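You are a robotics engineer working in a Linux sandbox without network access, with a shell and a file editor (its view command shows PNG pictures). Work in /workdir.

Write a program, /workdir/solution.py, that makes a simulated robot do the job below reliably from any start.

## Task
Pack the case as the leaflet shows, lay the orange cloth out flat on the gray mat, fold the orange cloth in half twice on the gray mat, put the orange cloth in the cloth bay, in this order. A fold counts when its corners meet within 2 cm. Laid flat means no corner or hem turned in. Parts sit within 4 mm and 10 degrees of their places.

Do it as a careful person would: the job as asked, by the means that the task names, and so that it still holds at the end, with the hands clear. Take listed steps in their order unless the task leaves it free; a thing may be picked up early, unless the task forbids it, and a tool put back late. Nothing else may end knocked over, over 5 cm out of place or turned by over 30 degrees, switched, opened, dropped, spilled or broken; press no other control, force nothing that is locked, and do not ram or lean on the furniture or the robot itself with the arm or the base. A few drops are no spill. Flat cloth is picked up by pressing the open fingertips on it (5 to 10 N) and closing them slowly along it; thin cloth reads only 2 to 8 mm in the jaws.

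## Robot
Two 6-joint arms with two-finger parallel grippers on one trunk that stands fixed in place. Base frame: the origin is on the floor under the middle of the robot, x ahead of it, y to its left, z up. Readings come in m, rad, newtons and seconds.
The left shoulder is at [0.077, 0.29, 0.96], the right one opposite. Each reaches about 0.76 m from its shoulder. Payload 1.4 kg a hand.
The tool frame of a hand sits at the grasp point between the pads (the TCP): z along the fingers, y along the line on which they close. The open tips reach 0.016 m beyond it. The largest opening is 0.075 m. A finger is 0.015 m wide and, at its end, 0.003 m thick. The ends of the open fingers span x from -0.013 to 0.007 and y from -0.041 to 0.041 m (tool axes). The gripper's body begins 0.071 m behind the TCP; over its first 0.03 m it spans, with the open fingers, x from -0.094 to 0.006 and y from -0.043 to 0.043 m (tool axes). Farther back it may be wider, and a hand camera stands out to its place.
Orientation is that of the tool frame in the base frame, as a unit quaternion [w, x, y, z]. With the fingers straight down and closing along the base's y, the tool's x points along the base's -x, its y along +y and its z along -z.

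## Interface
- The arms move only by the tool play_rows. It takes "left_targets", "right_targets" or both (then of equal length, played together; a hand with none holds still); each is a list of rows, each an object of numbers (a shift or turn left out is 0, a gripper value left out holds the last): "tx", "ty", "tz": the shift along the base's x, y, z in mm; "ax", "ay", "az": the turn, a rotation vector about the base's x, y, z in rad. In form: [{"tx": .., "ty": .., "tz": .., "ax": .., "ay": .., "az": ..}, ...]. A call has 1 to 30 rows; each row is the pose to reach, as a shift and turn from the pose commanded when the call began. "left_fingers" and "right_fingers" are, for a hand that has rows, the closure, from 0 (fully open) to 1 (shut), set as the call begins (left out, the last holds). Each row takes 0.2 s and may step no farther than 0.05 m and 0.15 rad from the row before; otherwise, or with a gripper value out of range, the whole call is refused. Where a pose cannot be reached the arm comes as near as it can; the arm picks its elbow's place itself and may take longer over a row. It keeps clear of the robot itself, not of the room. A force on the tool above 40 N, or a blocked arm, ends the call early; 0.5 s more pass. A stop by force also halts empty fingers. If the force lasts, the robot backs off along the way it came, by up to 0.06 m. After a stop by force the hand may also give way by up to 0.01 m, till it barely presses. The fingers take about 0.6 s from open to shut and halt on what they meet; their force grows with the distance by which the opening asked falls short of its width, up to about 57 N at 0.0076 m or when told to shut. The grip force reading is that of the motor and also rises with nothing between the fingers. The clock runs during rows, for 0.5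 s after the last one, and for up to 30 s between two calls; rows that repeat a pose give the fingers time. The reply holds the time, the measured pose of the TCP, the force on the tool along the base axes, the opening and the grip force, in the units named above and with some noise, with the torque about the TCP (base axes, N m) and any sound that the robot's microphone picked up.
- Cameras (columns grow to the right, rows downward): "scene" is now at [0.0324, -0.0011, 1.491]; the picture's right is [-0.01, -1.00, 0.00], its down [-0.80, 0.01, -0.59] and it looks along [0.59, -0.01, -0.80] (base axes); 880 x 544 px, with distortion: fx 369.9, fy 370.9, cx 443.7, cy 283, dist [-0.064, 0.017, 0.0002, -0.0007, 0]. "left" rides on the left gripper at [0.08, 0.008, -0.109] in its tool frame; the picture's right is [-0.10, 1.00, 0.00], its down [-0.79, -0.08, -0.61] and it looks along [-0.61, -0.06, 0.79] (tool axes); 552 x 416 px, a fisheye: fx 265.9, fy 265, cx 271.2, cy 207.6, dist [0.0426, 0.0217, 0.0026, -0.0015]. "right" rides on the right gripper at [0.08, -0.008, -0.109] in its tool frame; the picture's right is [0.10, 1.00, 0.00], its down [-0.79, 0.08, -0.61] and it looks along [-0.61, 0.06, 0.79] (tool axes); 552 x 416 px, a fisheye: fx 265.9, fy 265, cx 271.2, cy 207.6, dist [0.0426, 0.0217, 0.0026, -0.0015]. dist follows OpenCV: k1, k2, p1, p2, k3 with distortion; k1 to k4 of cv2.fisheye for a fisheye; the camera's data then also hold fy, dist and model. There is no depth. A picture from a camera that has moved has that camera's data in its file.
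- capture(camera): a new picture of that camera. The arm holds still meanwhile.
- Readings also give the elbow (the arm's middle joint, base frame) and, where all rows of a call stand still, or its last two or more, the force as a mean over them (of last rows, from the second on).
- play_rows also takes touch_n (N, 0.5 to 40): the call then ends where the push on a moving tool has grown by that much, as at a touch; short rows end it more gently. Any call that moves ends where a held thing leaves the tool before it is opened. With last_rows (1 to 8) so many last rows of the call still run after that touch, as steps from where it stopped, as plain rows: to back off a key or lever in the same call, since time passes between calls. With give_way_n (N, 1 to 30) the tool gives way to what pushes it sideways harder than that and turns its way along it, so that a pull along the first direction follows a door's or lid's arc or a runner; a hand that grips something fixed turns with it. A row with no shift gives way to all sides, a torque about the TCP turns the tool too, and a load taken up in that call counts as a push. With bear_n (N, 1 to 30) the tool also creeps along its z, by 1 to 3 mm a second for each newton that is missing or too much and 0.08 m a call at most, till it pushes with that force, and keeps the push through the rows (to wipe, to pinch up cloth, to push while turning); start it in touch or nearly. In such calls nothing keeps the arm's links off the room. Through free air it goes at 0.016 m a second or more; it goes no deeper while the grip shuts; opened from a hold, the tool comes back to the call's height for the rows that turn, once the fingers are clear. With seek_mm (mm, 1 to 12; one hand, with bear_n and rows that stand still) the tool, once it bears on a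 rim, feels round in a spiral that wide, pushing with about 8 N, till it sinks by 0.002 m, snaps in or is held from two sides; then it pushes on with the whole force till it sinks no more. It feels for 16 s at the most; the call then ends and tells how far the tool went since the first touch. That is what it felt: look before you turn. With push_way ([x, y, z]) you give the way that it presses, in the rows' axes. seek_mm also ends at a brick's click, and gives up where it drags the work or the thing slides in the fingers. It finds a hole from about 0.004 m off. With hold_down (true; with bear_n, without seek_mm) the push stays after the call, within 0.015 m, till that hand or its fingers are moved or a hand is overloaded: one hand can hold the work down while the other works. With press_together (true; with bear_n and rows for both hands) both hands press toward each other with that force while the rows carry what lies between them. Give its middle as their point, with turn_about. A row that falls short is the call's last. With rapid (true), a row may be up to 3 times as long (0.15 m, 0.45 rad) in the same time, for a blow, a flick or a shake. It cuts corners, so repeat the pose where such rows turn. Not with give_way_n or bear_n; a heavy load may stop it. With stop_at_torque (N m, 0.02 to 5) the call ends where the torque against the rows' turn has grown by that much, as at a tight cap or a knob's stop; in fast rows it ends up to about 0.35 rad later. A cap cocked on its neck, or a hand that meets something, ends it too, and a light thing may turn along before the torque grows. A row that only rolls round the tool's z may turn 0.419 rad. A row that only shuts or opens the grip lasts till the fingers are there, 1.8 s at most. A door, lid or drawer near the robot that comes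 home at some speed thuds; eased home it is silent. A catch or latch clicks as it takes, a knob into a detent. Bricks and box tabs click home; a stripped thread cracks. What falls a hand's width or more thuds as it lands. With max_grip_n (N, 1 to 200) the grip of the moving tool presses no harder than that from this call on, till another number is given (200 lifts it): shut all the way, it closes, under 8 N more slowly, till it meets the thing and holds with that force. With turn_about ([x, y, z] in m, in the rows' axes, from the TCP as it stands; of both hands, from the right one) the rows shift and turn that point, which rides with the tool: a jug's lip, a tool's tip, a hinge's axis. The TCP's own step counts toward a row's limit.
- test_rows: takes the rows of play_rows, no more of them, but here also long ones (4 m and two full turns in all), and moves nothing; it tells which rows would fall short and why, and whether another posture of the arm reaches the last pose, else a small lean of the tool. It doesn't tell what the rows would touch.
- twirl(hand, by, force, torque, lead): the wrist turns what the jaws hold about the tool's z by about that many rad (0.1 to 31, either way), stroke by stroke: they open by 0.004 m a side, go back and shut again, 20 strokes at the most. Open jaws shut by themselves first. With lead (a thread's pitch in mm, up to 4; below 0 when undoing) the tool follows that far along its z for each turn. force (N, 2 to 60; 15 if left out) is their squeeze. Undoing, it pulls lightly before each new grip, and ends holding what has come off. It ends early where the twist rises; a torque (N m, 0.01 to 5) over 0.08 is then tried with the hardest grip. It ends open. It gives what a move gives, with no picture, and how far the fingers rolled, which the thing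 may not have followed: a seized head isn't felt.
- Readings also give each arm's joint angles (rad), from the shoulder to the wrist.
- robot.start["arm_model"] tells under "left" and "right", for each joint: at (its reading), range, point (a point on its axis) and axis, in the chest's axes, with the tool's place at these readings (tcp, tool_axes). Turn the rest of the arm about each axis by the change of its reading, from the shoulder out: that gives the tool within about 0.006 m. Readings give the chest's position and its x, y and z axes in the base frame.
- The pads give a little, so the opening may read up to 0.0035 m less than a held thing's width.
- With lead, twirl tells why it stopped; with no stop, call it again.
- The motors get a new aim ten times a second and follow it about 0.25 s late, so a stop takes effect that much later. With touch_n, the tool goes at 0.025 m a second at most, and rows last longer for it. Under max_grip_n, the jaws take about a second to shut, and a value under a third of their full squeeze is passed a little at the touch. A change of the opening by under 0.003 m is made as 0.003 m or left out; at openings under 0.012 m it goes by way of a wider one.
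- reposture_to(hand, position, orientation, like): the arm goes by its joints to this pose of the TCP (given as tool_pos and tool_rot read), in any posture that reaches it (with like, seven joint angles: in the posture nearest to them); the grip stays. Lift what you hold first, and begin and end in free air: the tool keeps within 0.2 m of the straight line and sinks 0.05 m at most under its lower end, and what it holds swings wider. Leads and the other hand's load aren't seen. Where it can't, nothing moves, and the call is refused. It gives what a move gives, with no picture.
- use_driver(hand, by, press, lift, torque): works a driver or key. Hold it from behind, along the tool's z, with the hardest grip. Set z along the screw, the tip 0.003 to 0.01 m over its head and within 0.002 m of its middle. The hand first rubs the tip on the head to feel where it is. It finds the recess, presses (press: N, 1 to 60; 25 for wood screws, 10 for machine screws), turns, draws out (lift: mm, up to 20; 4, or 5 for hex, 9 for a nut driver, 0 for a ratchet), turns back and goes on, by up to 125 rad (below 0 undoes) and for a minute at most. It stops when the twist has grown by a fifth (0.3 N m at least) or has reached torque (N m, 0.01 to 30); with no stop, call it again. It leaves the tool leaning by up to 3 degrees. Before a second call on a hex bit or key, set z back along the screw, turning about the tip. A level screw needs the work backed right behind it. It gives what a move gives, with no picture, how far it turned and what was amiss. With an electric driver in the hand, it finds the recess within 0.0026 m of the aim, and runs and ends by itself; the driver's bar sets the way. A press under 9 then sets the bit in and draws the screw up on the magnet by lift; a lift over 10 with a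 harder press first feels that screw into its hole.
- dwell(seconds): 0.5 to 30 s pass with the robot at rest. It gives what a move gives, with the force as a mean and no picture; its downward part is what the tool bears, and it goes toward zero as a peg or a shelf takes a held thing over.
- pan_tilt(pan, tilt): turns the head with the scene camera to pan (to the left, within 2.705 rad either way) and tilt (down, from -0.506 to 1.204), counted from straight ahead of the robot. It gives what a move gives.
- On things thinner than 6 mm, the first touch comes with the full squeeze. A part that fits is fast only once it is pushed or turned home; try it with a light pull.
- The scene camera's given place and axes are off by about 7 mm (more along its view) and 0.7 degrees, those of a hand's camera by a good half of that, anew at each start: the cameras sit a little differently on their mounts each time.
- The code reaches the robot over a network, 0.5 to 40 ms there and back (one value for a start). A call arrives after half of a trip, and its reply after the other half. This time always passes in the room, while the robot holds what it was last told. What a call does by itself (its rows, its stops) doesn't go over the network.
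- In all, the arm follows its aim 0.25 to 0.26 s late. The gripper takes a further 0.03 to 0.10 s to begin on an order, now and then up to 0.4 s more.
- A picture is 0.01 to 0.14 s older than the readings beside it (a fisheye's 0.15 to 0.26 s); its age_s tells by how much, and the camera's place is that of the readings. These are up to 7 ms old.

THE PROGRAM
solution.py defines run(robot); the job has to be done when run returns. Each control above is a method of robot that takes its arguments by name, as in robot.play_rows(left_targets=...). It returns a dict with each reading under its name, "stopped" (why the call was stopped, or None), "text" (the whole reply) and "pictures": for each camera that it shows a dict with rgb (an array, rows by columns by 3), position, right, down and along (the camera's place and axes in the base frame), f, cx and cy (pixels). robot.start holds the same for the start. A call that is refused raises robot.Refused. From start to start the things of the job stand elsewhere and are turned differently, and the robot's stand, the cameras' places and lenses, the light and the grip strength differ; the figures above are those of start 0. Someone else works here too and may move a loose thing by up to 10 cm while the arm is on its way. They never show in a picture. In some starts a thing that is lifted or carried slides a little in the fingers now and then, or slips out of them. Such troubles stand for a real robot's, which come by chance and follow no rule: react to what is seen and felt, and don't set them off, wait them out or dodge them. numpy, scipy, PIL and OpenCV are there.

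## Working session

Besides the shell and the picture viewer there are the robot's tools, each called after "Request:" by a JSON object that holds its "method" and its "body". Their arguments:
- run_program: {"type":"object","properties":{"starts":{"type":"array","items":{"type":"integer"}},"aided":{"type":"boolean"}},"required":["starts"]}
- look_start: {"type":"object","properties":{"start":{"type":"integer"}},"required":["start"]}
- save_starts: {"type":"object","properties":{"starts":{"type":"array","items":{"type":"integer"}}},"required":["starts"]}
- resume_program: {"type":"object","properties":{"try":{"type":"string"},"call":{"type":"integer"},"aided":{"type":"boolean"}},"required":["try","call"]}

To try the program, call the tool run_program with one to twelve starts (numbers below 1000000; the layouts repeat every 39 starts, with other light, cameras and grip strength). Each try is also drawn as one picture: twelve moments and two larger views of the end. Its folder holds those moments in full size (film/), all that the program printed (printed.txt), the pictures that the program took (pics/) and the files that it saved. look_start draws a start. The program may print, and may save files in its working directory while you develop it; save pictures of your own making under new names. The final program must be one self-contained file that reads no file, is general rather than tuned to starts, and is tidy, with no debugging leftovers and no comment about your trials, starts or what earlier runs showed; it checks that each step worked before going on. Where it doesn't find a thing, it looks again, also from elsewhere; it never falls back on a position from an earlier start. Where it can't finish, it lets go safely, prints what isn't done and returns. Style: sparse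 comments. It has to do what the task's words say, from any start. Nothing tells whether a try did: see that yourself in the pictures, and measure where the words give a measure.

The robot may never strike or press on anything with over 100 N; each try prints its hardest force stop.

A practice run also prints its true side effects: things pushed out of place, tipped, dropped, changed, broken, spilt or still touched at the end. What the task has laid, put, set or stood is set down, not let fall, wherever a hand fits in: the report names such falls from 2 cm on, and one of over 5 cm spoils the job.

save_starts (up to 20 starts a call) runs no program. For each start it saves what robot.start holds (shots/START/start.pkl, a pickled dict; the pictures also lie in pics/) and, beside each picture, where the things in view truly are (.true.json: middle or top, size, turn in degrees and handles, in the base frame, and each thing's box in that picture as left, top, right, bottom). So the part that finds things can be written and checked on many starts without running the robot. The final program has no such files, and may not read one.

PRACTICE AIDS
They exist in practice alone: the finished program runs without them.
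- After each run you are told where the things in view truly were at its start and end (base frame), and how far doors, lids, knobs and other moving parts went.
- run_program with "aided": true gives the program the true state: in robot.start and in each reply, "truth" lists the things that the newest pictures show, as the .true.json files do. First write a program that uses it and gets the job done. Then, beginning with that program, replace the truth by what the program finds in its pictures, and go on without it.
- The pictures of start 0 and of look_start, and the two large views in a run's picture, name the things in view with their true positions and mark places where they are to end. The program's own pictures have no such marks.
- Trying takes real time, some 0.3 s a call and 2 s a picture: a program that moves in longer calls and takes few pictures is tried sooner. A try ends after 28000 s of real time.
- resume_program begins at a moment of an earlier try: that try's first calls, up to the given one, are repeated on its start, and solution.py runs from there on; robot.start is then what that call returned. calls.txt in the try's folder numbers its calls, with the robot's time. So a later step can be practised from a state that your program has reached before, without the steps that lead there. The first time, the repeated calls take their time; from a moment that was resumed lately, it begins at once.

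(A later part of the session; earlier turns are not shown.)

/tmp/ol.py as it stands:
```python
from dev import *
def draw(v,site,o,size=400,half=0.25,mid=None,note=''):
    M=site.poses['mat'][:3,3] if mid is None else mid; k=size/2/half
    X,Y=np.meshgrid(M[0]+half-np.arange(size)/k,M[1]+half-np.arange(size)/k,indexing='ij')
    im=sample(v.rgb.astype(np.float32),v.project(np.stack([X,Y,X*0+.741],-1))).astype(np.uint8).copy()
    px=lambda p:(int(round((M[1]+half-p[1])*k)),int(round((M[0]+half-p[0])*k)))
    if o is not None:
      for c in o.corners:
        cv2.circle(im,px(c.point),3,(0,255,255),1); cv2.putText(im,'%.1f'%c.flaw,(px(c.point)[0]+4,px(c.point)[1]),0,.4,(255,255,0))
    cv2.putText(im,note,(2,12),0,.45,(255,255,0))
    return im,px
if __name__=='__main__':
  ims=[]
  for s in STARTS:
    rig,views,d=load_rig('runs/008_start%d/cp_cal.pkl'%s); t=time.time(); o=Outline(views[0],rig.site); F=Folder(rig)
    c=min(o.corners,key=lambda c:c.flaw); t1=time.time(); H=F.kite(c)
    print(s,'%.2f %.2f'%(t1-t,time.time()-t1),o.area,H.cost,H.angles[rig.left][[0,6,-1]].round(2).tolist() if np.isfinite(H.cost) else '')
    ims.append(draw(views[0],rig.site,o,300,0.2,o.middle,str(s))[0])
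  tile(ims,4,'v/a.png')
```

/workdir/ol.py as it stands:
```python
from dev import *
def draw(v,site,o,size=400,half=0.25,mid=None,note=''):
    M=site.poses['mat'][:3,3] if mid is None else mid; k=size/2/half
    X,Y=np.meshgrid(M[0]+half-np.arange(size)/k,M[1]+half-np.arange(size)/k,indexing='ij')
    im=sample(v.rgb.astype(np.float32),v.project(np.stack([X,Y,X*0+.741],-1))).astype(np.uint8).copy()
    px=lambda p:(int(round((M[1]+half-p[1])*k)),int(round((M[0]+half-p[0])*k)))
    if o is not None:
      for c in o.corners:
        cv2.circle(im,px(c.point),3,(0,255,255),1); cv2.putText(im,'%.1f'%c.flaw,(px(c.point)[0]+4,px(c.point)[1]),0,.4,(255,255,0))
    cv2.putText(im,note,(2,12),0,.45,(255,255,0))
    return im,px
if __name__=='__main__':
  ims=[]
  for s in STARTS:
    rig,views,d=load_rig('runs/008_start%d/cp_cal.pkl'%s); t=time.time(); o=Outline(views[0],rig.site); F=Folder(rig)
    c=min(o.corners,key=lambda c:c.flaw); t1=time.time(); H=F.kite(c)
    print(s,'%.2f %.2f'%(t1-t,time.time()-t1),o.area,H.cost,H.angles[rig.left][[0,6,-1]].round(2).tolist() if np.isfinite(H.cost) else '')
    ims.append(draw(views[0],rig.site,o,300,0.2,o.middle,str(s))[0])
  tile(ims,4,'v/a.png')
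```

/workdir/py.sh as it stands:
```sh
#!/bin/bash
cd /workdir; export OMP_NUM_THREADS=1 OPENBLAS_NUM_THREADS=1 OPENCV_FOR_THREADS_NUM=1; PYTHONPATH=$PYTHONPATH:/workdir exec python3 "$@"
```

```bash
cd /workdir && for s in 8 11 19 25; do echo == $s; grep -E " area|DO |BRUSH|BAD|checkpoint|SETB|STOP" runs/051_start$s/log.txt | cut -c1-190; done
```

```text
== 8
[6 13s] area 0.233 x(-25,-66 a132 f5.2) x(-3,-61 a113 f3.3) 2(21,-18 a92 f0.4) x(1,147 a99 f1.1) 0(-47,169 a71 f2.0) 3(-118,3 a94 f0.5) [132 209  53 180]
[8 13s] DO drag 2.7847 
[20 48s] area 0.268 x(-70,-161 a117 f2.9) 2(-24,-185 a91 f0.5) x(99,29 a68 f1.6) x(43,37 a147 f5.3) x(-1,28 a103 f1.7) 1(-6,-4 a157 f10.7) 3(-47,-42 a90 f1.2) 
[23 54s] DO lay 0.0129 
[39 87s] SETBACK the cloth was not pinched
[41 88s] area 0.280 x(-60,-192 a97 f0.9) 2(-13,-182 a119 f2.4) x(102,27 a64 f1.9) x(10,26 a140 f3.6) 1(-7,-2 a135 f5.7) 3(-72,-61 a88 f0.5) 
[43 88s] DO fetch 0.1179
[62 126s] area 0.440 x(0,-94 a97 f1.2) x(97,41 a122 f1.8) 3(0,192 a96 f1.1) x(-93,40 a113 f2.3) [167 178 178 163]
[65 133s] DO lay 1.5279 
[88 172s] area 0.550 x(151,-186 a91 f0.9) 3(174,73 a83 f1.2) 2(-53,-48 a94 f0.4) 
[90 172s] DO lay 2.9068 
[113 215s] area 0.874 2(-126,-185 a85 f0.5) x(120,-115 a139 f3.0) 0(113,89 a85 f0.4) 3(-115,72 a66 f3.0) [255 205 229 258]
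[115 215s] DO lay 5.9223 
[138 259s] area 0.870 2(-128,-180 a81 f1.0) x(118,-106 a137 f2.9) 0(108,100 a88 f0.3) 3(-119,78 a71 f2.6) [258 206 228 258]
[138 259s] BRUSH [ 0.1222 -0.1487] 0.0326 0.0000
[148 282s] area 0.881 2(-128,-180 a82 f1.0) x(79,-157 a138 f2.6) x(122,-106 a137 f2.8) 0(108,100 a87 f0.3) 3(-119,77 a69 f2.9) [261 207 229 258]
[151 289s] DO lay 6.2053 OVER
[174 324s] area 0.620 x(44,-174 a95 f0.5) x(52,94 a92 f0.3) 0(-107,105 a87 f0.3) x(-124,-96 a132 f2.5) [186 269 161 202]
[174 324s] BRUSH [-0.1292 -0.1412] 0.0306 11.2819
[184 349s] area 0.645 1(-143,-133 a120 f2.5) x(28,-182 a95 f0.5) x(52,86 a92 f0.5) 0(-106,107 a89 f0.2) [179 269 160 244]
[187 355s] DO lay 6.3277 
[210 393s] area 0.868 1(-117,-152 a87 f1.0) 2(118,-174 a99 f0.8) 3(118,84 a95 f0.9) 0(-123,85 a97 f0.6) [236 258 242 238]
[219 410s] DEVSTOP
== 11
[6 15s] area 0.312 2(48,-1 a78 f1.2) x(56,200 a98 f1.6) 0(-1,227 a46 f4.7) 3(-98,141 a94 f0.7) 
[8 15s] DO lay 2.2712 
[36 67s] area 0.658 x(-20,-61 a109 f1.2) 3(181,-72 a62 f4.4) x(182,-39 a155 f4.3) 2(169,172 a86 f0.9) 1(-69,114 a102 f0.8) [202 245 246 182]
[38 67s] DO lay 3.0929 
[62 113s] area 0.841 1(-147,-77 a94 f0.3) 0(86,-119 a84 f0.6) x(122,120 a73 f1.5) 2(-121,179 a87 f0.8) [237 243 250 257]
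[73 134s] area 0.898 1(-104,-60 a97 f0.7) 0(150,-76 a87 f0.3) x(156,168 a80 f0.7) 2(-91,195 a91 f0.7) [256 245 249 257]
[84 151s] area 0.893 1(-97,-54 a97 f0.8) 0(155,-74 a82 f0.7) x(164,169 a85 f0.6) 2(-82,202 a91 f0.6) [254 244 248 257]
[95 171s] area 0.898 1(-97,-54 a97 f0.7) 0(157,-70 a87 f0.3) x(165,173 a81 f0.7) 2(-82,202 a91 f0.5) [256 244 249 257]
[106 189s] area 0.898 1(-97,-54 a98 f0.8) 0(156,-73 a85 f0.7) x(167,171 a82 f0.9) 2(-82,202 a92 f0.6) [254 244 251 256]
[117 209s] area 0.899 1(-96,-53 a96 f0.6) 0(154,-74 a88 f0.4) x(169,169 a82 f0.8) 2(-81,203 a89 f0.6) [252 244 252 257]
[128 227s] area 0.915 1(-109,-71 a91 f0.3) 0(154,-84 a88 f0.4) x(162,160 a79 f1.0) 2(-88,189 a91 f0.6) [264 245 252 262]
[130 227s] DO lay 1.5685 
[153 264s] area 0.902 1(-90,-70 a95 f0.4) 0(165,-82 a95 f0.5) x(174,162 a84 f0.7) 2(-73,190 a92 f0.6) [256 245 249 261]
[164 283s] area 0.919 1(-110,-77 a93 f0.5) 0(150,-78 a93 f0.4) x(148,165 a88 f0.4) 2(-104,187 a96 f0.8) [260 243 254 264]
[175 301s] area 0.911 1(-105,-71 a92 f0.5) 0(154,-75 a90 f0.0) x(157,167 a87 f0.6) 2(-94,193 a95 f0.8) [259 243 253 264]
[186 320s] area 0.918 1(-105,-71 a92 f0.2) 0(152,-79 a91 f0.3) x(160,164 a85 f0.5) 2(-94,193 a93 f0.5) [259 244 256 265]
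[197 339s] area 0.913 1(-103,-69 a92 f0.3) 0(153,-75 a90 f0.3) x(161,168 a86 f0.5) 2(-92,194 a95 f0.8) [258 243 255 264]
[208 357s] area 0.913 1(-102,-67 a92 f0.3) 0(156,-73 a88 f0.2) x(161,170 a89 f0.4) 2(-92,196 a92 f0.6) [258 243 255 264]
[219 376s] area 0.912 1(-100,-66 a92 f0.2) 0(157,-71 a87 f0.4) x(161,172 a88 f0.5) 2(-91,197 a94 f0.7) [259 243 254 263]
[221 376s] DO lay 1.3348 
[242 412s] DEVSTOP
== 19
[6 14s] area 0.285 x(-22,-67 a108 f1.9) 2(29,-15 a88 f0.5) x(-12,162 a103 f1.4) x(-64,172 a90 f0.8) x(-91,50 a179 f2309.3) 3(-143,1 a90 f0.5) [139  73 210 188]
[8 14s] DO drag 1.9190 
[19 44s] area 0.313 x(-49,-135 a133 f3.5) 2(2,-135 a87 f0.4) x(-3,134 a99 f0.9) 0(-37,133 a113 f2.2) x(-54,97 a137 f4.1) 3(-141,-19 a90 f0.5) [ 52 270 207 147]
[22 50s] DO lay -1.8475 
[45 93s] area 0.445 2(106,-176 a107 f1.3) x(122,-149 a128 f2.5) x(102,80 a124 f2.3) 0(76,102 a87 f1.1) 1(-61,-26 a155 f8.2) 3(-68,-60 a128 f4.9) 
[47 93s] DO lay 6.3435 
[70 129s] area 0.425 3(-67,-64 a153 f4.8) 2(99,-182 a103 f1.3) x(116,-155 a125 f3.3) x(110,72 a85 f2.6) 0(99,89 a81 f3.3) x(68,80 a179 f6.9) 1(-71,-38 a141 f4.4) 
[72 129s] DO lay 7.3117 
[97 170s] area 0.431 x(-174,-158 a25 f10.2) x(34,101 a58 f2.7) 3(-196,67 a121 f2.1) 
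[99 170s] DO fetch 0.3320
[118 209s] area 0.405 x(-145,-87 a102 f1.8) x(1,0 a137 f3.8) x(-61,161 a88 f1.4) x(-112,146 a121 f1.9) 
[121 215s] DO lay 4.4405 
[144 256s] area 0.412 1(-174,-216 a94 f0.9) x(-125,-201 a133 f2.6) 2(-27,-86 a127 f4.6) 0(-26,-49 a97 f2.2) x(-193,74 a77 f1.8) [ 51 180 208 291]
[146 256s] DO lay 3.5856 
[171 295s] area 0.622 x(-29,-152 a98 f1.0) 1(114,-169 a75 f2.7) x(119,-113 a173 f23.4) x(113,44 a152 f4.0) 0(106,71 a122 f2.3) 3(-94,80 a91 f0.6) [144 241 201 241]
[173 295s] DO lay 1.7512 
[198 343s] area 0.902 2(-193,-173 a100 f0.9) 1(56,-165 a87 f0.6) 0(57,75 a95 f1.0) 3(-179,83 a92 f0.6) [249 240 237 257]
[209 362s] area 0.931 2(-150,-168 a100 f1.1) 1(92,-182 a85 f0.6) 0(105,78 a93 f0.7) 3(-149,87 a87 f0.4) [243 261 255 255]
[220 380s] area 0.950 1(106,-180 a84 f0.6) 0(105,79 a96 f0.6) 3(-147,86 a90 f0.4) 2(-157,-169 a93 f0.5) [263 259 253 256]
[229 401s] DEVSTOP
== 25
[6 15s] area 0.278 x(70,-33 a87 f1.5) 2(112,12 a94 f0.5) x(98,161 a149 f5.9) x(91,201 a91 f0.8) x(36,210 a97 f1.3) 0(25,188 a126 f4.1) 3(-52,59 a89 f0.5) [154 196  79 175]
[8 15s] DO drag 2.1018 
[20 52s] area 0.313 x(-16,-152 a147 f6.3) 2(22,-178 a96 f0.6) x(107,87 a113 f1.5) 0(77,92 a103 f2.3) x(51,56 a151 f6.4) x(39,24 a161 f8.0) 3(-47,-6 a86 f0.7) 
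[23 59s] DO lay -1.1069 
[49 104s] area 0.838 2(-202,-166 a73 f1.4) 1(43,-115 a99 f0.7) x(57,-50 a146 f5.3) 0(55,92 a85 f0.4) 3(-204,101 a89 f0.3) [251 208 259 268]
[52 106s] DO lay 2.0191 
[78 154s] area 0.812 2(-75,-184 a83 f0.8) 1(146,-177 a87 f0.5) 0(143,89 a80 f0.9) 3(-74,82 a88 f0.2) [222 266 218 267]
[89 175s] area 0.813 2(-141,-185 a85 f0.5) 1(82,-164 a85 f0.6) 0(66,99 a80 f1.0) 3(-149,81 a92 f0.4) [224 265 215 266]
[100 194s] area 0.827 2(-144,-184 a83 f1.1) 1(80,-165 a85 f0.7) 0(67,100 a77 f1.1) 3(-155,84 a91 f0.3) [225 266 223 268]
[111 213s] area 0.827 2(-145,-182 a85 f0.6) 1(80,-164 a83 f0.8) 0(66,100 a79 f1.0) 3(-157,84 a90 f0.3) [226 266 223 267]
[122 232s] area 0.826 2(-149,-179 a82 f0.9) 1(75,-162 a89 f0.7) 0(64,102 a78 f1.0) 3(-158,87 a91 f0.3) [226 265 223 267]
[133 251s] area 0.817 2(-149,-178 a84 f0.6) 1(75,-161 a89 f0.5) 0(64,102 a79 f0.9) 3(-151,88 a93 f0.3) [225 265 216 267]
[144 270s] area 0.826 2(-149,-178 a84 f0.6) 1(75,-162 a87 f0.6) 0(64,102 a80 f0.9) 3(-157,89 a92 f0.3) [225 265 221 267]
[146 270s] DO lay 1.4203 
[169 308s] area 0.812 x(-146,-170 a78 f1.0) 1(68,-117 a91 f0.4) 0(21,144 a89 f0.3) x(-124,109 a141 f3.2) 3(-190,79 a91 f0.3) [221 265 221 253]
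[171 308s] DO fetch 0.0949
[186 337s] SETBACK the cloth was not pinched
[189 344s] area 0.818 2(-141,-168 a79 f1.0) 1(78,-105 a91 f0.4) 0(15,148 a95 f1.0) x(-125,110 a145 f4.0) 3(-191,79 a93 f0.4) [228 261 218 252]
[189 344s] BRUSH [-0.1956  0.0616] 0.0121 3.0261
[199 372s] area 0.855 2(-142,-166 a81 f0.9) 1(78,-106 a90 f0.3) 0(15,149 a95 f0.9) x(-203,81 a104 f0.9) [228 262 229 255]
[210 395s] area 0.862 x(-150,-168 a77 f0.8) 1(78,-105 a92 f0.4) 0(15,148 a93 f0.8) x(-204,78 a104 f0.8) [237 262 230 253]
[219 415s] DEVSTOP
```

```bash
cd /workdir && cat > /tmp/cm.py <<'E'
import pickle,sys
s,rec=pickle.load(open(sys.argv[1]+'/rec.pkl','rb')); last=None
for i,(n,k,r) in enumerate(rec):
    for t in r.get('truth') or []:
        if t['name']=='tape care case':
            p=t.get('middle')
            if p!=last: print(i+1,n,r.get('time'),p,t.get('turn'),r.get('right_tool_pos')); last=p
E
python3 /tmp/cm.py runs/051_start25; sed -n '/^\[78 /,/^\[112 /p' runs/051_start25/log.txt | cut -c1-220
```

```text
[78 154s]  TRUE open 0.8000 top 0.7540 corners [[144, 88, 3], [145, -177, 7], [-76, -183, 1], [-75, 83, 1]]
[78 154s] area 0.812 2(-75,-184 a83 f0.8) 1(146,-177 a87 f0.5) 0(143,89 a80 f0.9) 3(-74,82 a88 f0.2) [222 266 218 267]
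[78 154s] gains [60, 41, -1, 46] [[-63, 4], [-21, 2], [-22, 0], [-69, 2]]
[78 154s]    smoothing [0.0, inf]
[78 154s] press [('left', [-61, 70], [-0.4, 0.0, 0.0], [-0.4, 0.0, 0.0]), ('right', [-63, -171], [0.69, 0.0, 0.0], [0.69, 0.0, 0.0])] cost 0.0000
[82 161s]   change 0.1084
[84 165s]   pressed left miss [-2.6  2.4 -6.3] F [0.2 1.1 3. ]
[84 165s]   pressed right miss [-1.2  1.4 -0.6] F [0.  0.2 7.4]
[85 168s]   slid left [-76.   9.  -7.] [-69.   4.   0.] [-1.2 -0.1  0.1]
[85 168s]   slid right [-64.   0.  -0.] [-64.   3.   0.] [-4.4 -3.2  0.9]
[89 175s]  TRUE open 0.8100 top 0.7540 corners [[67, 98, 3], [80, -164, 7], [-142, -184, 1], [-149, 82, 1]]
[89 175s] area 0.813 2(-141,-185 a85 f0.5) 1(82,-164 a85 f0.6) 0(66,99 a80 f1.0) 3(-149,81 a92 f0.4) [224 265 215 266]
[89 175s] gains [0, 41, 36, 48] [[-1, 4], [38, -3], [42, -3], [-7, 2]]
[89 175s]    smoothing [0.3, inf]
[89 175s] press [('left', [54, 85], [-0.76, 0.15, 0.0], [-0.76, 0.15, 0.0]), ('right', [-135, 69], [1.14, 0.3, 0.0], [1.14, 0.3, 0.0])] cost 0.2515
[93 181s]   change 0.2345
[95 184s]   pressed left miss [-7.9  1.7 -7.8] F [-0.5 -0.4  3.3]
[95 184s]   pressed right miss [-0.6 -1.2 -1.3] F [0.6 1.6 5.6]
[96 187s]   slid left [40.  4. -9.] [43.  4.  0.] [-2.6  2.2  2.2]
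[96 187s]   slid right [-8.  2. -1.] [-9.  2.  0.] [0.9 2.8 3.2]
[100 194s]  TRUE open 0.8200 top 0.7540 corners [[67, 98, 4], [78, -164, 7], [-145, -182, 1], [-156, 85, 1]]
[100 194s] area 0.827 2(-144,-184 a83 f1.1) 1(80,-165 a85 f0.7) 0(67,100 a77 f1.1) 3(-155,84 a91 f0.3) [225 266 223 268]
[100 194s] gains [-3, 39, 35, 41] [[1, 4], [41, -1], [40, -2], [0, 0]]
[100 194s]    smoothing [0.3, inf]
[100 194s] press [('left', [55, 86], [-0.75, 0.15, 0.0], [-0.75, 0.15, 0.0]), ('right', [-142, 72], [1.16, 0.3, 0.0], [1.16, 0.3, 0.0])] cost 0.3006
[104 200s]   change 0.2072
[106 203s]   pressed left miss [-6.1  1.8 -8.1] F [-3.9  0.8  2.9]
[106 203s]   pressed right miss [-0.3 -1.8 -0.9] F [-0.1  1.1  5.7]
[107 206s]   slid left [36.  6. -9.] [42.  3.  0.] [-4.4  1.   1.9]
[107 206s]   slid right [-2. -1. -0.] [-2. -0.  0.] [-0.7 -0.4  2. ]
[111 213s]  TRUE open 0.8200 top 0.7540 corners [[66, 99, 4], [77, -164, 7], [-146, -182, 1], [-157, 85, 1]]
[111 213s] area 0.827 2(-145,-182 a85 f0.6) 1(80,-164 a83 f0.8) 0(66,100 a79 f1.0) 3(-157,84 a90 f0.3) [226 266 223 267]
[111 213s] gains [-2, 38, 36, 41] [[2, 3], [40, -1], [42, -2], [0, 0]]
[111 213s]    smoothing [0.3, inf]
[111 213s] press [('left', [54, 86], [-0.75, 0.15, 0.0], [-0.75, 0.15, 0.0]), ('right', [-143, 72], [1.16, 0.3, 0.0], [1.16, 0.3, 0.0])] cost 0.3053
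[115 219s]   change 0.2497
[117 222s]   pressed left miss [ -8.7   0.9 -10.1] F [-1.9  0.1  2.4]
[117 222s]   pressed right miss [-0.6 -1.7 -0.5] F [-1.7  0.2  6.4]
[118 225s]   slid left [38.  3. -9.] [43.  3.  0.] [-0.2  0.4  1.1]
[118 225s]   slid right [-3.  2. -0.] [-1.  0.  0.] [-2.3 -3.2  6.2]
[122 232s]  TRUE open 0.8300 top 0.7540 corners [[64, 101, 4], [74, -162, 7], [-150, -178, 1], [-159, 89, 1]]
[122 232s] area 0.826 2(-149,-179 a82 f0.9) 1(75,-162 a89 f0.7) 0(64,102 a78 f1.0) 3(-158,87 a91 f0.3) [226 265 223 267]
[122 232s] gains [-2, 38, 40, 41] [[6, 2], [45, -1], [43, -1], [2, 0]]
[122 232s]    smoothing [0.3, inf]
[122 232s] press [('left', [53, 89], [-0.75, 0.3, 0.0], [-0.75, 0.3, 0.0]), ('right', [-145, 75], [1.16, 0.3, 0.0], [1.16, 0.3, 0.0])] cost 0.3333
[126 238s]   change 0.2383
[128 242s]   pressed left miss [-7.9  3.8 -9.9] F [0.3 0.3 2.1]
[128 242s]   pressed right miss [ 0.1 -1.7 -0.6] F [-0.5  0.3  6.5]
[129 244s]   slid left [ 40.   3. -10.] [45.  3.  0.] [0.3 0.4 1.8]
[129 244s]   slid right [ 8.  2. -1.] [1. 0. 0.] [ 0.  -2.9  4.8]
[133 251s]  TRUE open 0.8200 top 0.7540 corners [[64, 101, 4], [74, -162, 7], [-150, -177, 1], [-153, 89, 1]]
[133 251s] area 0.817 2(-149,-178 a84 f0.6) 1(75,-161 a89 f0.5) 0(64,102 a79 f0.9) 3(-151,88 a93 f0.3) [225 265 216 267]
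[133 251s] gains [-2, 39, 40, 48] [[5, 2], [45, -1], [44, -1], [-3, 0]]
[133 251s]    smoothing [0.3, inf]
[133 251s] press [('left', [52, 88], [-0.75, 0.15, 0.0], [-0.75, 0.15, 0.0]), ('right', [-138, 76], [1.15, 0.3, 0.0], [1.15, 0.3, 0.0])] cost 0.2923
[137 257s]   change 0.2423
[139 260s]   pressed left miss [-6.   2.  -9.5] F [ 3.2 -1.2  2.9]
[139 260s]   pressed right miss [ 0.8 -0.1 -0.5] F [1.5 5.1 7.2]
[140 263s]   slid left [39.  4. -9.] [46.  3.  0.] [-2.6  0.5  1.1]
[140 263s]   slid right [-5.  1. -1.] [-5.  0.  0.] [-3.1 -5.3  2.1]
[144 270s]  TRUE open 0.8300 top 0.7540 corners [[64, 101, 4], [74, -162, 7], [-150, -177, 1], [-158, 90, 1]]
[144 270s] area 0.826 2(-149,-178 a84 f0.6) 1(75,-162 a87 f0.6) 0(64,102 a80 f0.9) 3(-157,89 a92 f0.3) [225 265 221 267]
[146 270s] parallax [2, 8, 10, 1]
[146 270s] pairs [(1.4, 3, 0), (2.7, 2, 3), (3.1, 0, 1), (3.8, 1, 2)]
[146 270s]   lift 0.3525
[146 270s] DO lay 1.4203 
[146 270s] press [('left', [-133, 78], [-1.53, 0.15, 0.0], [-1.57, 0.15, 0.0]), ('right', [-127, -164], [1.65, 0.15, 0.0], [1.57, 0.15, 0.0])] cost 0.3525
[150 278s]   change 0.0793
[152 282s]   pressed left miss [-5.   1.3 -5. ] F [-1.1 -0.1  9.2]
[152 282s]   pressed right miss [-1.9 -0.1 -1. ] F [ 1.4 -0.6 11.2]
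[154 284s]   shut left 0.0020 11.2000
[154 284s]   shut right 0.0023 5.7000
[155 284s] shut TRUE open 0.7600 top 0.7610 corners [[49, 106, 4], [64, -159, 7], [-138, -177, 0], [-147, 92, 3]]
[158 289s]   carried left 0.0020 10.5000 miss [-1.3  0.6  1.8] F [-4.2  0.9 -3. ]
[158 289s]   carried right 0.0023 5.5000 miss [ 1.3 -0.7  1.2] F [-2.4 -0.5 -1.6]
[159 290s] down 0.5797 [[[-1.57, 0.15, -0.5], [-1.57, 0.15, 0.0]], [[1.57, 0.45, 0.5], [1.57, 0.3, 0.0]]]
[160 292s]   carried left 0.0020 10.8000 miss [0.3 0.8 2.8] F [-2.9  1.4 -1.9]
[160 292s]   carried right 0.0023 6.0000 miss [-1.3  0.8  1.6] F [-2.  -0.9 -0.3]
[161 297s]   carried left 0.0020 11.3000 miss [-2.5 -1.  -2.4] F [-2.   1.   1.8]
[161 297s]   carried right 0.0023 5.9000 miss [ 3.  -0.7  0.8] F [-2.  -1.5  1. ]
[165 302s]   slid left [-6.  6. -4.] [-3.  4.  0.] [ 1.5 -1.5 -2.5]
[165 302s]   slid right [ 3. -3.  0.] [-3. -4.  0.] [-1.5 -3.6  2.5]
[169 308s]  TRUE open 0.8200 top 0.7620 corners [[21, 145, 1], [70, -118, 1], [-137, -166, 1], [-191, 81, 1]]
[169 308s] area 0.812 x(-146,-170 a78 f1.0) 1(68,-117 a91 f0.4) 0(21,144 a89 f0.3) x(-124,109 a141 f3.2) 3(-190,79 a91 f0.3) [221 265 221 253]
[171 308s] parallax [6, 4, 5, 4, 2]
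[171 308s] pairs []
[171 308s] DO fetch 0.0949
[171 308s] press [('left', [14, 119], [0.23, 0.0, 0.0], [-0.0, 0.0, 0.0])] cost 0.0949
[175 322s]   change 0.0922
[177 325s]   pressed left miss [ -5.9   2.7 -10.5] F [-0.2  0.2  5.9]
[179 328s]   shut left 0.0000 0.1000
[180 328s] shut TRUE open 0.8300 top 0.7620 corners [[18, 149, 1], [80, -107, 1], [-137, -166, 1], [-192, 81, 1]]
[186 337s] SETBACK the cloth was not pinched
[189 344s]  TRUE open 0.8300 top 0.7620 corners [[18, 149, 1], [80, -107, 1], [-137, -166, 1], [-192, 81, 1]]
[189 344s] area 0.818 2(-141,-168 a79 f1.0) 1(78,-105 a91 f0.4) 0(15,148 a95 f1.0) x(-125,110 a145 f4.0) 3(-191,79 a93 f0.4) [228 261 218 252]
[189 344s] BRUSH [-0.1956  0.0616] 0.0121 3.0261
[189 344s] press [('left', [-160, 41], [1.23, 0.0, 0.0], [0.83, -0.3, 0.0])] cost 3.0261
[193 359s]   change 0.0674
[195 364s]   carried left 0.0000 45.7000 miss [ 2.7 -1.5  0.9] F [-2.9 -0.2  1.8]
[199 372s]  TRUE open 0.8700 top 0.7600 corners [[18, 150, 1], [80, -107, 1], [-137, -165, 1], [-216, 79, 2]]
[199 372s] area 0.855 2(-142,-166 a81 f0.9) 1(78,-106 a90 f0.3) 0(15,149 a95 f0.9) x(-203,81 a104 f0.9) [228 262 229 255]
[199 372s] gains [4, 56, 48, 27] [[-1, 0], [42, -47], [92, -37], [47, 16]]
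[199 372s]    smoothing [0.5, 0.4]
[199 372s] press [('left', [63, -96], [-1.11, 0.45, 0.0], [-1.11, 0.45, 0.0]), ('right', [-132, -151], [0.86, 0.15, 0.0], [0.86, 0.15, 0.0])] cost 0.3975
[203 380s]   change 0.2833
[205 385s]   pressed left miss [-4.8  1.1 -5.9] F [ 0.2 -1.   5.2]
[205 385s]   pressed right miss [-1.2 -1.6  0.2] F [-2.3 -1.7  7. ]
[206 388s]   slid left [ 46. -45.  -9.] [ 44. -47.   0.] [ 6.8 -6.1  3.4]
[206 388s]   slid right [-2. -4.  1.] [-2. -1.  0.] [-0.4 -0.6  2.7]
[210 395s]  TRUE open 0.8700 top 0.7600 corners [[18, 149, 1], [80, -107, 1], [-134, -164, 1], [-216, 77, 2]]
[210 395s] area 0.862 x(-150,-168 a77 f0.8) 1(78,-105 a92 f0.4) 0(15,148 a93 f0.8) x(-204,78 a104 f0.8) [237 262 230 253]
[210 395s] gains [8, 48, 49, 25] [[7, 1], [42, -47], [92, -37], [47, 19]]
[210 395s]    smoothing [inf, 0.1]
[210 395s] press [('left', [6, 133], [-0.16, 0.0, 0.0], [-0.16, 0.0, 0.0]), ('right', [62, -96], [0.64, 0.3, 0.0], [0.64, 0.3, 0.0])] cost 0.1111
[214 401s]   change 0.0892
[216 405s]   pressed left miss [-3.2  0.9 -5.1] F [ 2.1 -1.2  4.1]
[216 405s]   pressed right miss [-0.6  0.4  0.5] F [1.3 1.9 4.9]
[217 409s]   slid left [ 92. -35.  -7.] [ 92. -36.   0.] [ 5.5 -2.   3.4]
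[217 409s]   slid right [ 46. -50.   0.] [ 43. -49.   0.] [-2.3 -3.5  4.4]
[219 415s] DEVSTOP
[219 415s] wall 906.2990
```

View /workdir/runs/051_start25/film.png

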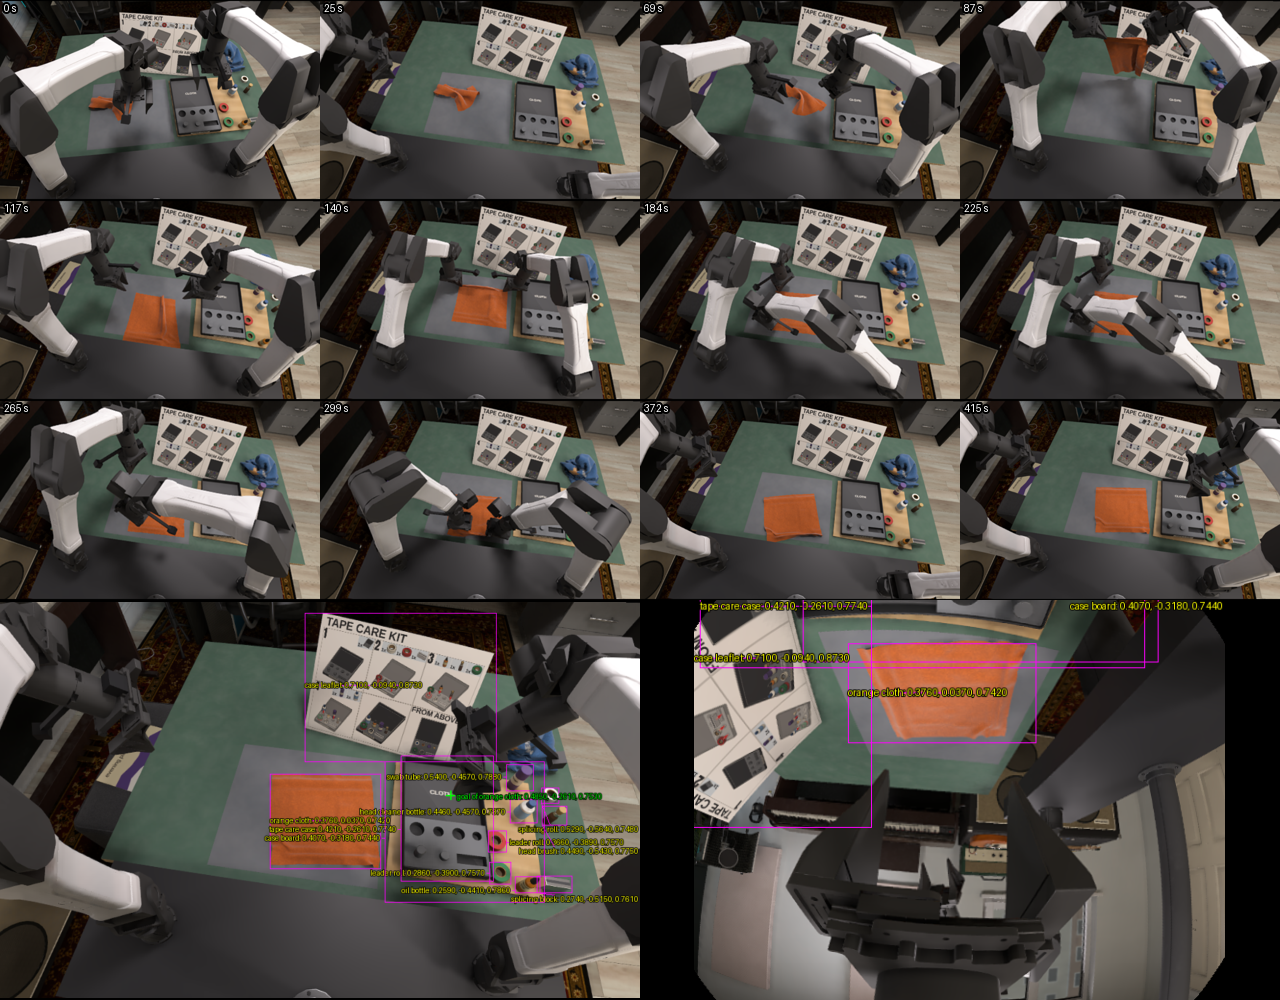

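```bash
cd /workdir && python3 - <<'E'
import pickle
s,rec=pickle.load(open('runs/051_start25/rec.pkl','rb')); last=None
print([ (t['name'],list(t)) for t in s['truth']][-3:])
for i,(n,k,r) in enumerate(rec):
    for t in r.get('truth') or []:
        if 'case' in t['name'] and 'leaf' not in t['name'] and 'board' not in t['name']:
            p=t.get('middle') or t.get('centre') or t.get('top')
            if p!=last: print(i+1,n,r.get('time'),p,t.get('turn'),r.get('right_tool_pos')); last=p
for i in range(49,78):
    n,k,r=rec[i]; print(i+1,n,r.get('time'),r.get('right_tool_pos'),r.get('right_contact_force'),(r.get('stopped') or '')[:50], 'sound' in r.get('text',''))
E
sed -n '/^\[52 /,/^\[78 /p' runs/051_start25/log.txt | cut -c1-200
```

```text
[('tape care case', ['name', 'centre', 'size', 'yaw', 'tilt', 'foot_top_z']), ('case board', ['name', 'centre', 'size', 'yaw', 'tilt', 'foot_top_z']), ('case leaflet', ['name', 'centre', 'size', 'yaw', 'tilt', 'foot_top_z'])]
1 play_rows 1.2 [0.395, -0.232, 0.774] None [0.3276, -0.2206, 1.004]
47 play_rows 102.8 [0.421, -0.261, 0.774] None [0.3525, -0.2394, 1.0163]
50 play_rows 105.5 [0.3612, -0.2013, 1.0281] [-2.6, -1.0, -1.7]  False
51 capture None None None  False
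52 capture None None None  False
53 play_rows 117.0 [0.3625, -0.0467, 0.9304] [0.2, -0.5, 1.2]  False
54 play_rows 118.7 [0.4097, -0.0075, 0.852] [-3.6, -2.3, 0.8]  False
55 capture None None None  False
56 capture None None None  False
57 play_rows 120.9 [0.4085, -0.0082, 0.7681] [0.1, 0.5, 1.5]  False
58 play_rows 122.3 [0.4079, -0.0089, 0.765] [-1.0, -1.9, 10.9]  False
59 play_rows 123.6 [0.4065, -0.0077, 0.765] [-2.8, -2.1, 11.9]  False
60 play_rows 124.8 [0.41, -0.0059, 0.7695] [-3.2, -2.0, 0.0]  False
61 capture None None None  False
62 capture None None None  False
63 capture None None None  False
64 play_rows 129.0 [0.2719, -0.0391, 1.0386] [3.5, 1.0, 0.4]  False
65 play_rows 130.0 [0.27, -0.0451, 1.0394] [1.9, 2.0, 2.1]  False
66 play_rows 130.9 [0.2718, -0.0523, 1.0388] [2.4, 1.9, 1.5]  False
67 play_rows 131.9 [0.2722, -0.0579, 1.0386] [1.3, 1.9, 1.7]  False
68 play_rows 133.0 [0.2729, -0.0643, 1.0382] [2.5, 1.9, 0.6]  False
69 play_rows 135.5 [0.1778, -0.0608, 1.029] [2.2, 0.6, 1.6]  False
70 play_rows 140.0 [0.4906, -0.0613, 0.7672] [3.0, 1.2, 1.0]  False
71 play_rows 141.0 [0.491, -0.0646, 0.7648] [-1.4, -1.3, 6.2]  False
72 play_rows 142.2 [0.4933, -0.0651, 0.7647] [-2.0, 1.5, 4.3]  False
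73 play_rows 143.1 [0.4997, -0.0644, 0.7647] [-6.6, -1.7, 6.1]  False
74 play_rows 144.5 [0.5117, -0.0683, 0.7649] [4.6, -0.5, 4.6]  False
75 play_rows 147.1 [0.4519, -0.0958, 0.9294] [5.3, 2.0, -0.3]  False
76 play_rows 153.3 [0.3666, -0.193, 1.0221] [3.3, 0.8, 0.9]  False
77 pan_tilt 154.3 [0.3666, -0.1931, 1.0221] [2.4, 0.4, 1.5]  False
78 capture None None None  False
[52 106s] parallax [25, 2, 25, 4, 9]
[52 106s] pairs [(1.4, 3, 4), (2.0, 1, 3), (6.7, 0, 1), (7.1, 4, 0)]
[52 106s]   lift inf
[52 106s]   lift 0.6155
[52 106s] DO lay 2.0191 
[52 106s] press [('left', [31, 81], [1.53, -0.15, 0.0], [1.57, -0.15, 0.0]), ('right', [20, -103], [-1.45, -0.3, 0.0], [-1.47, -0.15, 0.0])] cost 0.6155
[56 119s]   change 0.0126
[58 122s]   pressed left miss [-3.7  0.5 -2.4] F [-2.2  0.5 11.4]
[58 122s]   pressed right miss [-0.8  0.9  1.1] F [-1.  -1.9 10.9]
[60 125s]   shut left 0.0023 6.2000
[60 125s]   shut right 0.0020 17.1000
[61 125s] shut TRUE open 0.8200 top 0.7700 corners [[46, 90, 0], [33, -116, 1], [-201, -161, 1], [-195, 107, 1]]
[64 129s]   carried left 0.0023 6.1000 miss [-1.5  1.9 -4.2] F [2.8 0.3 1.7]
[64 129s]   carried right 0.0020 17.2000 miss [ 1.3  0.7 -4. ] F [3.5 1.  0.4]
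[68 133s] down 0.2488 [[[1.57, -0.3, 0.0], [1.57, 0.0, 0.0]], [[-1.17, -0.3, 0.0], [-1.47, -0.15, 0.0]]]
[69 136s]   carried left 0.0023 6.3000 miss [-1.8  0.9 -0.9] F [1.7 1.4 1.4]
[69 136s]   carried right 0.0020 17.0000 miss [ 1.2 -1.2 -3. ] F [2.2 0.6 1.6]
[70 140s]   carried left 0.0023 6.1000 miss [-0.9 -1.5 -0.7] F [3.4 0.6 0.7]
[70 140s]   carried right 0.0020 16.9000 miss [2.  3.2 1.9] F [3.  1.2 1. ]
[74 144s]   slid left [ 6.  4. -1.] [3. 4. 0.] [2.1 1.4 5.3]
[74 144s]   slid right [ 8. -3.  1.] [ 3. -4.  0.] [ 4.6 -0.5  4.6]
[78 154s]  TRUE open 0.8000 top 0.7540 corners [[144, 88, 3], [145, -177, 7], [-76, -183, 1], [-75, 83, 1]]
```

```bash
cd /workdir && python3 - <<'E'
import pickle
s,rec=pickle.load(open('runs/051_start25/rec.pkl','rb')); last=None
for i in range(22,50):
    n,k,r=rec[i]; t={t['name']:t.get('centre') for t in r.get('truth') or []}
    print(i+1,n,r.get('time'),r.get('right_tool_pos'),r.get('right_contact_force'),r.get('right_elbow'),t.get('tape care case'),t.get('case board'),(r.get('stopped') or '')[:50])
print(rec[46][2]['text'][:900]); print(rec[45][2]['text'][:900])
E
sed -n '/^\[23 /,/^\[49 /p' runs/051_start25/log.txt | cut -c1-200; grep -n -iE "moved|someone" runs/051_start25/calls.txt runs/051_start25/printed.txt | head
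```

```text
23 capture None None None None [0.395, -0.232, 0.774] [0.395, -0.31, 0.744] 
24 play_rows 68.8 [0.3735, -0.0822, 0.9327] [-1.3, -1.7, -0.3] [0.1601, -0.2371, 1.205] [0.395, -0.232, 0.774] [0.395, -0.31, 0.744] 
25 play_rows 70.5 [0.4263, -0.0546, 0.8524] [-4.8, -1.8, -0.5] [0.232, -0.2068, 1.1581] [0.395, -0.232, 0.774] [0.395, -0.31, 0.744] 
26 capture None None None None [0.395, -0.232, 0.774] [0.395, -0.31, 0.744] 
27 capture None None None None [0.395, -0.232, 0.774] [0.395, -0.31, 0.744] 
28 play_rows 72.6 [0.4265, -0.0542, 0.7667] [1.9, 1.3, 1.1] [0.2539, -0.1949, 1.1309] [0.395, -0.232, 0.774] [0.395, -0.31, 0.744] 
29 play_rows 74.0 [0.4267, -0.0538, 0.76] [3.2, 1.1, 11.5] [0.2571, -0.194, 1.1279] [0.395, -0.232, 0.774] [0.395, -0.31, 0.744] 
30 play_rows 75.3 [0.4257, -0.0542, 0.7601] [1.4, 0.4, 10.0] [0.256, -0.1943, 1.1289] [0.395, -0.232, 0.774] [0.395, -0.31, 0.744] 
31 play_rows 76.4 [0.427, -0.0545, 0.7648] [1.5, 1.5, -1.8] [0.256, -0.195, 1.13] [0.395, -0.232, 0.774] [0.395, -0.31, 0.744] 
32 capture None None None None [0.395, -0.232, 0.774] [0.395, -0.31, 0.744] 
33 capture None None None None [0.395, -0.232, 0.774] [0.395, -0.31, 0.744] 
34 capture None None None None [0.395, -0.232, 0.774] [0.395, -0.31, 0.744] 
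35 play_rows 80.5 [0.4619, -0.0262, 1.0357] [4.3, 2.2, 1.1] [0.1869, -0.2358, 1.194] [0.395, -0.232, 0.774] [0.395, -0.31, 0.744] 
36 play_rows 81.5 [0.4592, -0.0323, 1.0421] [5.1, 1.5, 2.2] [0.1807, -0.241, 1.1981] [0.395, -0.232, 0.774] [0.395, -0.31, 0.744] 
37 play_rows 82.5 [0.458, -0.0395, 1.0406] [0.6, 1.3, -1.1] [0.1778, -0.2449, 1.2001] [0.395, -0.232, 0.774] [0.395, -0.31, 0.744] 
38 play_rows 83.4 [0.4584, -0.0418, 1.0428] [4.6, 3.7, 2.9] [0.177, -0.2461, 1.1999] [0.395, -0.232, 0.774] [0.395, -0.31, 0.744] 
39 play_rows 84.4 [0.4563, -0.0438, 1.0434] [3.6, 3.9, 1.2] [0.1762, -0.2481, 1.2009] [0.395, -0.232, 0.774] [0.395, -0.31, 0.744] 
40 play_rows 87.0 [0.5419, -0.0492, 1.0429] [-8.0, -1.2, -3.9] [0.1958, -0.2412, 1.1909] [0.395, -0.232, 0.774] [0.395, -0.31, 0.744] 
41 play_rows 91.9 [0.2567, -0.0184, 0.768] [-3.5, 2.8, 0.7] [0.1409, -0.186, 1.1952] [0.395, -0.232, 0.774] [0.395, -0.31, 0.744] 
42 play_rows 92.9 [0.2527, -0.0201, 0.7618] [-0.1, 5.9, 9.7] [0.1431, -0.182, 1.193] [0.395, -0.232, 0.774] [0.395, -0.31, 0.744] 
43 play_rows 93.7 [0.2453, -0.0415, 0.7589] [2.1, 3.1, 7.5] [0.141, -0.184, 1.194] [0.395, -0.232, 0.774] [0.395, -0.31, 0.744] 
44 play_rows 95.0 [0.2398, -0.0487, 0.7589] [2.8, 3.3, 10.1] [0.1372, -0.185, 1.1959] [0.395, -0.232, 0.774] [0.395, -0.31, 0.744] 
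45 play_rows 95.8 [0.2316, -0.0567, 0.7578] [2.6, 2.0, 14.2] [0.1351, -0.186, 1.1971] [0.395, -0.232, 0.774] [0.395, -0.31, 0.744] 
46 play_rows 96.8 [0.2049, -0.0987, 0.7606] [1.9, 2.8, -3.2] [0.1318, -0.192, 1.2] [0.395, -0.232, 0.774] [0.395, -0.31, 0.744] 
47 play_rows 102.8 [0.3525, -0.2394, 1.0163] [0.7, 1.6, -1.4] [0.0859, -0.2981, 1.224] [0.421, -0.261, 0.774] [0.407, -0.318, 0.744] 
48 pan_tilt 103.8 [0.3525, -0.2394, 1.0164] [0.7, -0.5, -1.7] [0.0859, -0.2981, 1.224] [0.421, -0.261, 0.774] [0.407, -0.318, 0.744] 
49 capture None None None None [0.421, -0.261, 0.774] [0.407, -0.318, 0.744] 
50 play_rows 105.5 [0.3612, -0.2013, 1.0281] [-2.6, -1.0, -1.7] [0.0891, -0.2961, 1.2242] [0.421, -0.261, 0.774] [0.407, -0.318, 0.744] 
time: 102.8
left_tool_pos: [0.3234, 0.4021, 1.0033]
left_tool_rot: [0.36, 0.494, 0.788, -0.071]
left_contact_force: [0.0, -2.5, -2.2]
left_ft_torque: [0.08, 0.01, 0.04]
left_gripper_width: 0.0749
left_gripper_force: 0.0
left_joint angles: [-0.656, -0.157, 0.0, 1.946, 1.203, 0.831, -1.719]
left_elbow: [0.0432, 0.287, 1.2211]
right_tool_pos: [0.3525, -0.2394, 1.0163]
right_tool_rot: [-0.19, 0.712, -0.66, -0.146]
right_contact_force: [0.7, 1.6, -1.4]
right_ft_torque: [-0.03, -0.03, 0.0]
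right_gripper_width: 0.0749
right_gripper_force: 0.0
right_joint angles: [0.079, 0.021, 0.0, 1.656, 1.374, 1.094, -1.545]
right_elbow: [0.0859, -0.2981, 1.224]
left joints allow a turn about the tool's z of: [0.175, -4.014]
right joints allow a turn about the tool's z of: [3.84, -0.349]
chest position: [0.0, -0.0002, 0.9601]
chest axes: [[1.0, 0.0, 0.0], [0.0, 1.0, 0.0], [0.0, 0.0, 1.0]]
head pan, tilt: [0.1
time: 96.8
left_tool_pos: [0.2375, 0.1592, 0.7595]
left_tool_rot: [0.098, 0.719, -0.677, 0.124]
left_contact_force: [1.6, -3.2, 8.8]
left_ft_torque: [-0.03, 0.08, 0.01]
left_gripper_width: 0.03
left_gripper_force: 0.0
left_joint angles: [0.278, 0.244, 0.0, 2.812, -0.049, 1.283, 1.929]
left_elbow: [0.141, 0.277, 1.2158]
left hand out of reach, approached as far as the arm can: row 1 (row 1: the arm would meet the robot's body; short by 0.016 m and 0.035 rad)
right_tool_pos: [0.2049, -0.0987, 0.7606]
right_tool_rot: [-0.004, -0.658, 0.752, 0.029]
right_contact_force: [1.9, 2.8, -3.2]
right_ft_torque: [0.08, -0.02, -0.02]
right_gripper_width: 0.03
right_gripper_force: 0.1
right_joint angles: [0.986, 0.428, 0.0, 2.286, 0.421, 1.513, -0.45]
right_elbow: [0.1318, -0.192, 1.2]
left joints allow a turn about the tool's z of: [0.698, 0.0]
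right joints allow a turn about the tool's z of: [2.618, 0
[23 59s] parallax [0, 1, 0, 3, 0, 2, 1]
[23 59s] pairs [(-1.3, 6, 1), (2.5, 2, 6), (3.3, 1, 2), (3.6, 3, 6)]
[23 59s]   lift 2.3500
[23 59s] DO lay -1.1069 
[23 59s] press [('left', [-28, -24], [1.29, -0.3, 0.0], [1.42, -0.3, 0.0]), ('right', [25, -152], [2.35, 0.45, 0.0], [1.37, 0.45, 0.0])] cost 2.3500
[27 70s]   change 0.0142
[29 74s]   pressed left miss [-1.5 -0.1  1. ] F [-0.7  1.9 12.9]
[29 74s]   pressed right miss [ 1.   0.1 -0.6] F [ 3.2  1.1 11.5]
[31 76s]   shut left 0.0020 8.0000
[31 76s]   shut right 0.0023 23.7000
[32 76s] shut TRUE open 0.2800 top 0.7820 corners [[79, 87, 1], [55, -17, 0], [29, -171, 0], [-35, -13, 1]]
[35 80s]   carried left 0.0020 8.5000 miss [-0.3 -1.8 -1.5] F [ 3.1 -0.6  2.4]
[35 80s]   carried right 0.0020 22.4000 miss [ 0.4 -1.1 -7.3] F [4.3 2.2 1.1]
[39 84s]    stretch 0.1917 behind 0.0155 0.0020 0.0023
[39 84s] down 0.6111 [[[1.62, -0.3, 0.25], [1.57, -0.3, 0.0]], [[1.22, 0.72, 0.25], [1.37, 0.15, 0.0]]]
[40 87s]   carried left 0.0020 9.0000 miss [ -2.7 -14.7   5.9] F [-5.3 -2.6 -2.3]
[40 87s]   carried right 0.0023 23.0000 miss [-4.8 12.3  9.6] F [-8.  -1.2 -3.9]
[41 92s]   carried left 0.0020 8.3000 miss [ 7.6 -0.4  4.1] F [ 0.1 -5.   2.1]
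[41 92s]   carried right 0.0023 23.6000 miss [12.4 24.3  4.7] F [-3.5  2.8  0.7]
[45 96s]   SHORT left hand out of reach, approached as far as the arm can: row 1 (row 1: the arm would meet the robot's body; short by 0.005 m and 0.017 rad)
[45 96s]   slid left [8. 2. 2.] [-3.  4.  0.] [ 0.8 -2.2 10. ]
[45 96s]   slid right [  4. -14.  -1.] [-3. -4.  0.] [ 2.6  2.  14.2]
[46 97s]   SHORT left hand out of reach, approached as far as the arm can: row 1 (row 1: the arm would meet the robot's body; short by 0.016 m and 0.035 rad)
[49 104s]  TRUE open 0.8500 top 0.7710 corners [[55, 93, 2], [43, -116, 1], [-203, -165, 1], [-208, 102, 1]]
```

```bash
cd /workdir && f(){ grep -E "checkpoint $2" runs/051_start$1/log.txt | head -1| sed 's/\[//; s/ .*//'; }; NOC=1 HALF=0.16 ./py.sh osheet.py v/a.png 4 380 051_start32:$(f 32 flat),$(f 32 f2) 051_start33:$(f 33 flat),$(f 33 f2) 051_start35:$(f 35 flat),$(f 35 f2) 051_start11:128,219; grep -E "parallax|pairs" runs/051_start11/log.txt; for s in 32 33 35; do grep -E "DO |BRUSH|checkpoint flat" runs/051_start$s/log.txt | cut -c1-40 | tr '\n' ' '; echo; done
```

```text
[8 15s] parallax [2, 25, 11, 1]
[8 15s] pairs [(2.0, 3, 0), (6.4, 1, 3), (7.4, 0, 3), (7.6, 0, 2)]
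[38 67s] parallax [7, 7, 15, 1, 5]
[38 67s] pairs [(2.7, 3, 4), (4.0, 4, 0), (7.4, 1, 3), (7.7, 0, 1)]
[130 227s] parallax [2, 1, 1, 1]
[130 227s] pairs [(1.5, 1, 2), (2.0, 0, 1), (2.7, 2, 3), (3.2, 3, 0)]
[221 376s] parallax [3, 0, 0, 1]
[221 376s] pairs [(1.3, 3, 0), (1.8, 0, 1), (2.4, 2, 3), (3.1, 1, 2)]
[8 14s] DO lay 3.9107  [36 61s] DO lay 1.4346  [92 167s] checkpoint flat call 92 
[8 14s] DO drag 3.0020  [23 57s] DO lay -1.7755  [85 168s] checkpoint flat call 85 
[8 14s] DO lay 3.9803  [40 68s] DO lay 3.7536  [67 113s] DO lay 4.6688  [92 158s] DO lay 5.9724  [148 261s] checkpoint flat call 148 Traceback (most recent call last):
  File "/workdir/osheet.py", line 8, in <module>
    v=unpack_views([V[n]])[0]; o=Outline(v,site); m=re.search(r'\[%d \d+s\].*TRUE open (\S+) top \S+ corners (.*)'%n,txt)
                                 ~~~~~~~^^^^^^^^
  File "/tmp/lib_all.py", line 2063, in __init__
    self.orange, seen = orange_in(view, site, self.xs, self.ys, z + 0.001)
                        ~~~~~~~~~^^^^^^^^^^^^^^^^^^^^^^^^^^^^^^^^^^^^^^^^^
  File "/tmp/lib_all.py", line 2046, in orange_in
    shade, seen = from_above(view, shades(view, site), z, xs, ys)
                                   ~~~~~~^^^^^^^^^^^^
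  File "/tmp/lib_all.py", line 1100, in shades
    log = np.log(cv2.GaussianBlur(view.rgb.astype(np.float32), (0, 0), 0.8) + 8)
                                  ^^^^^^^^^^^^^^^
AttributeError: 'bytes' object has no attribute 'astype'
```

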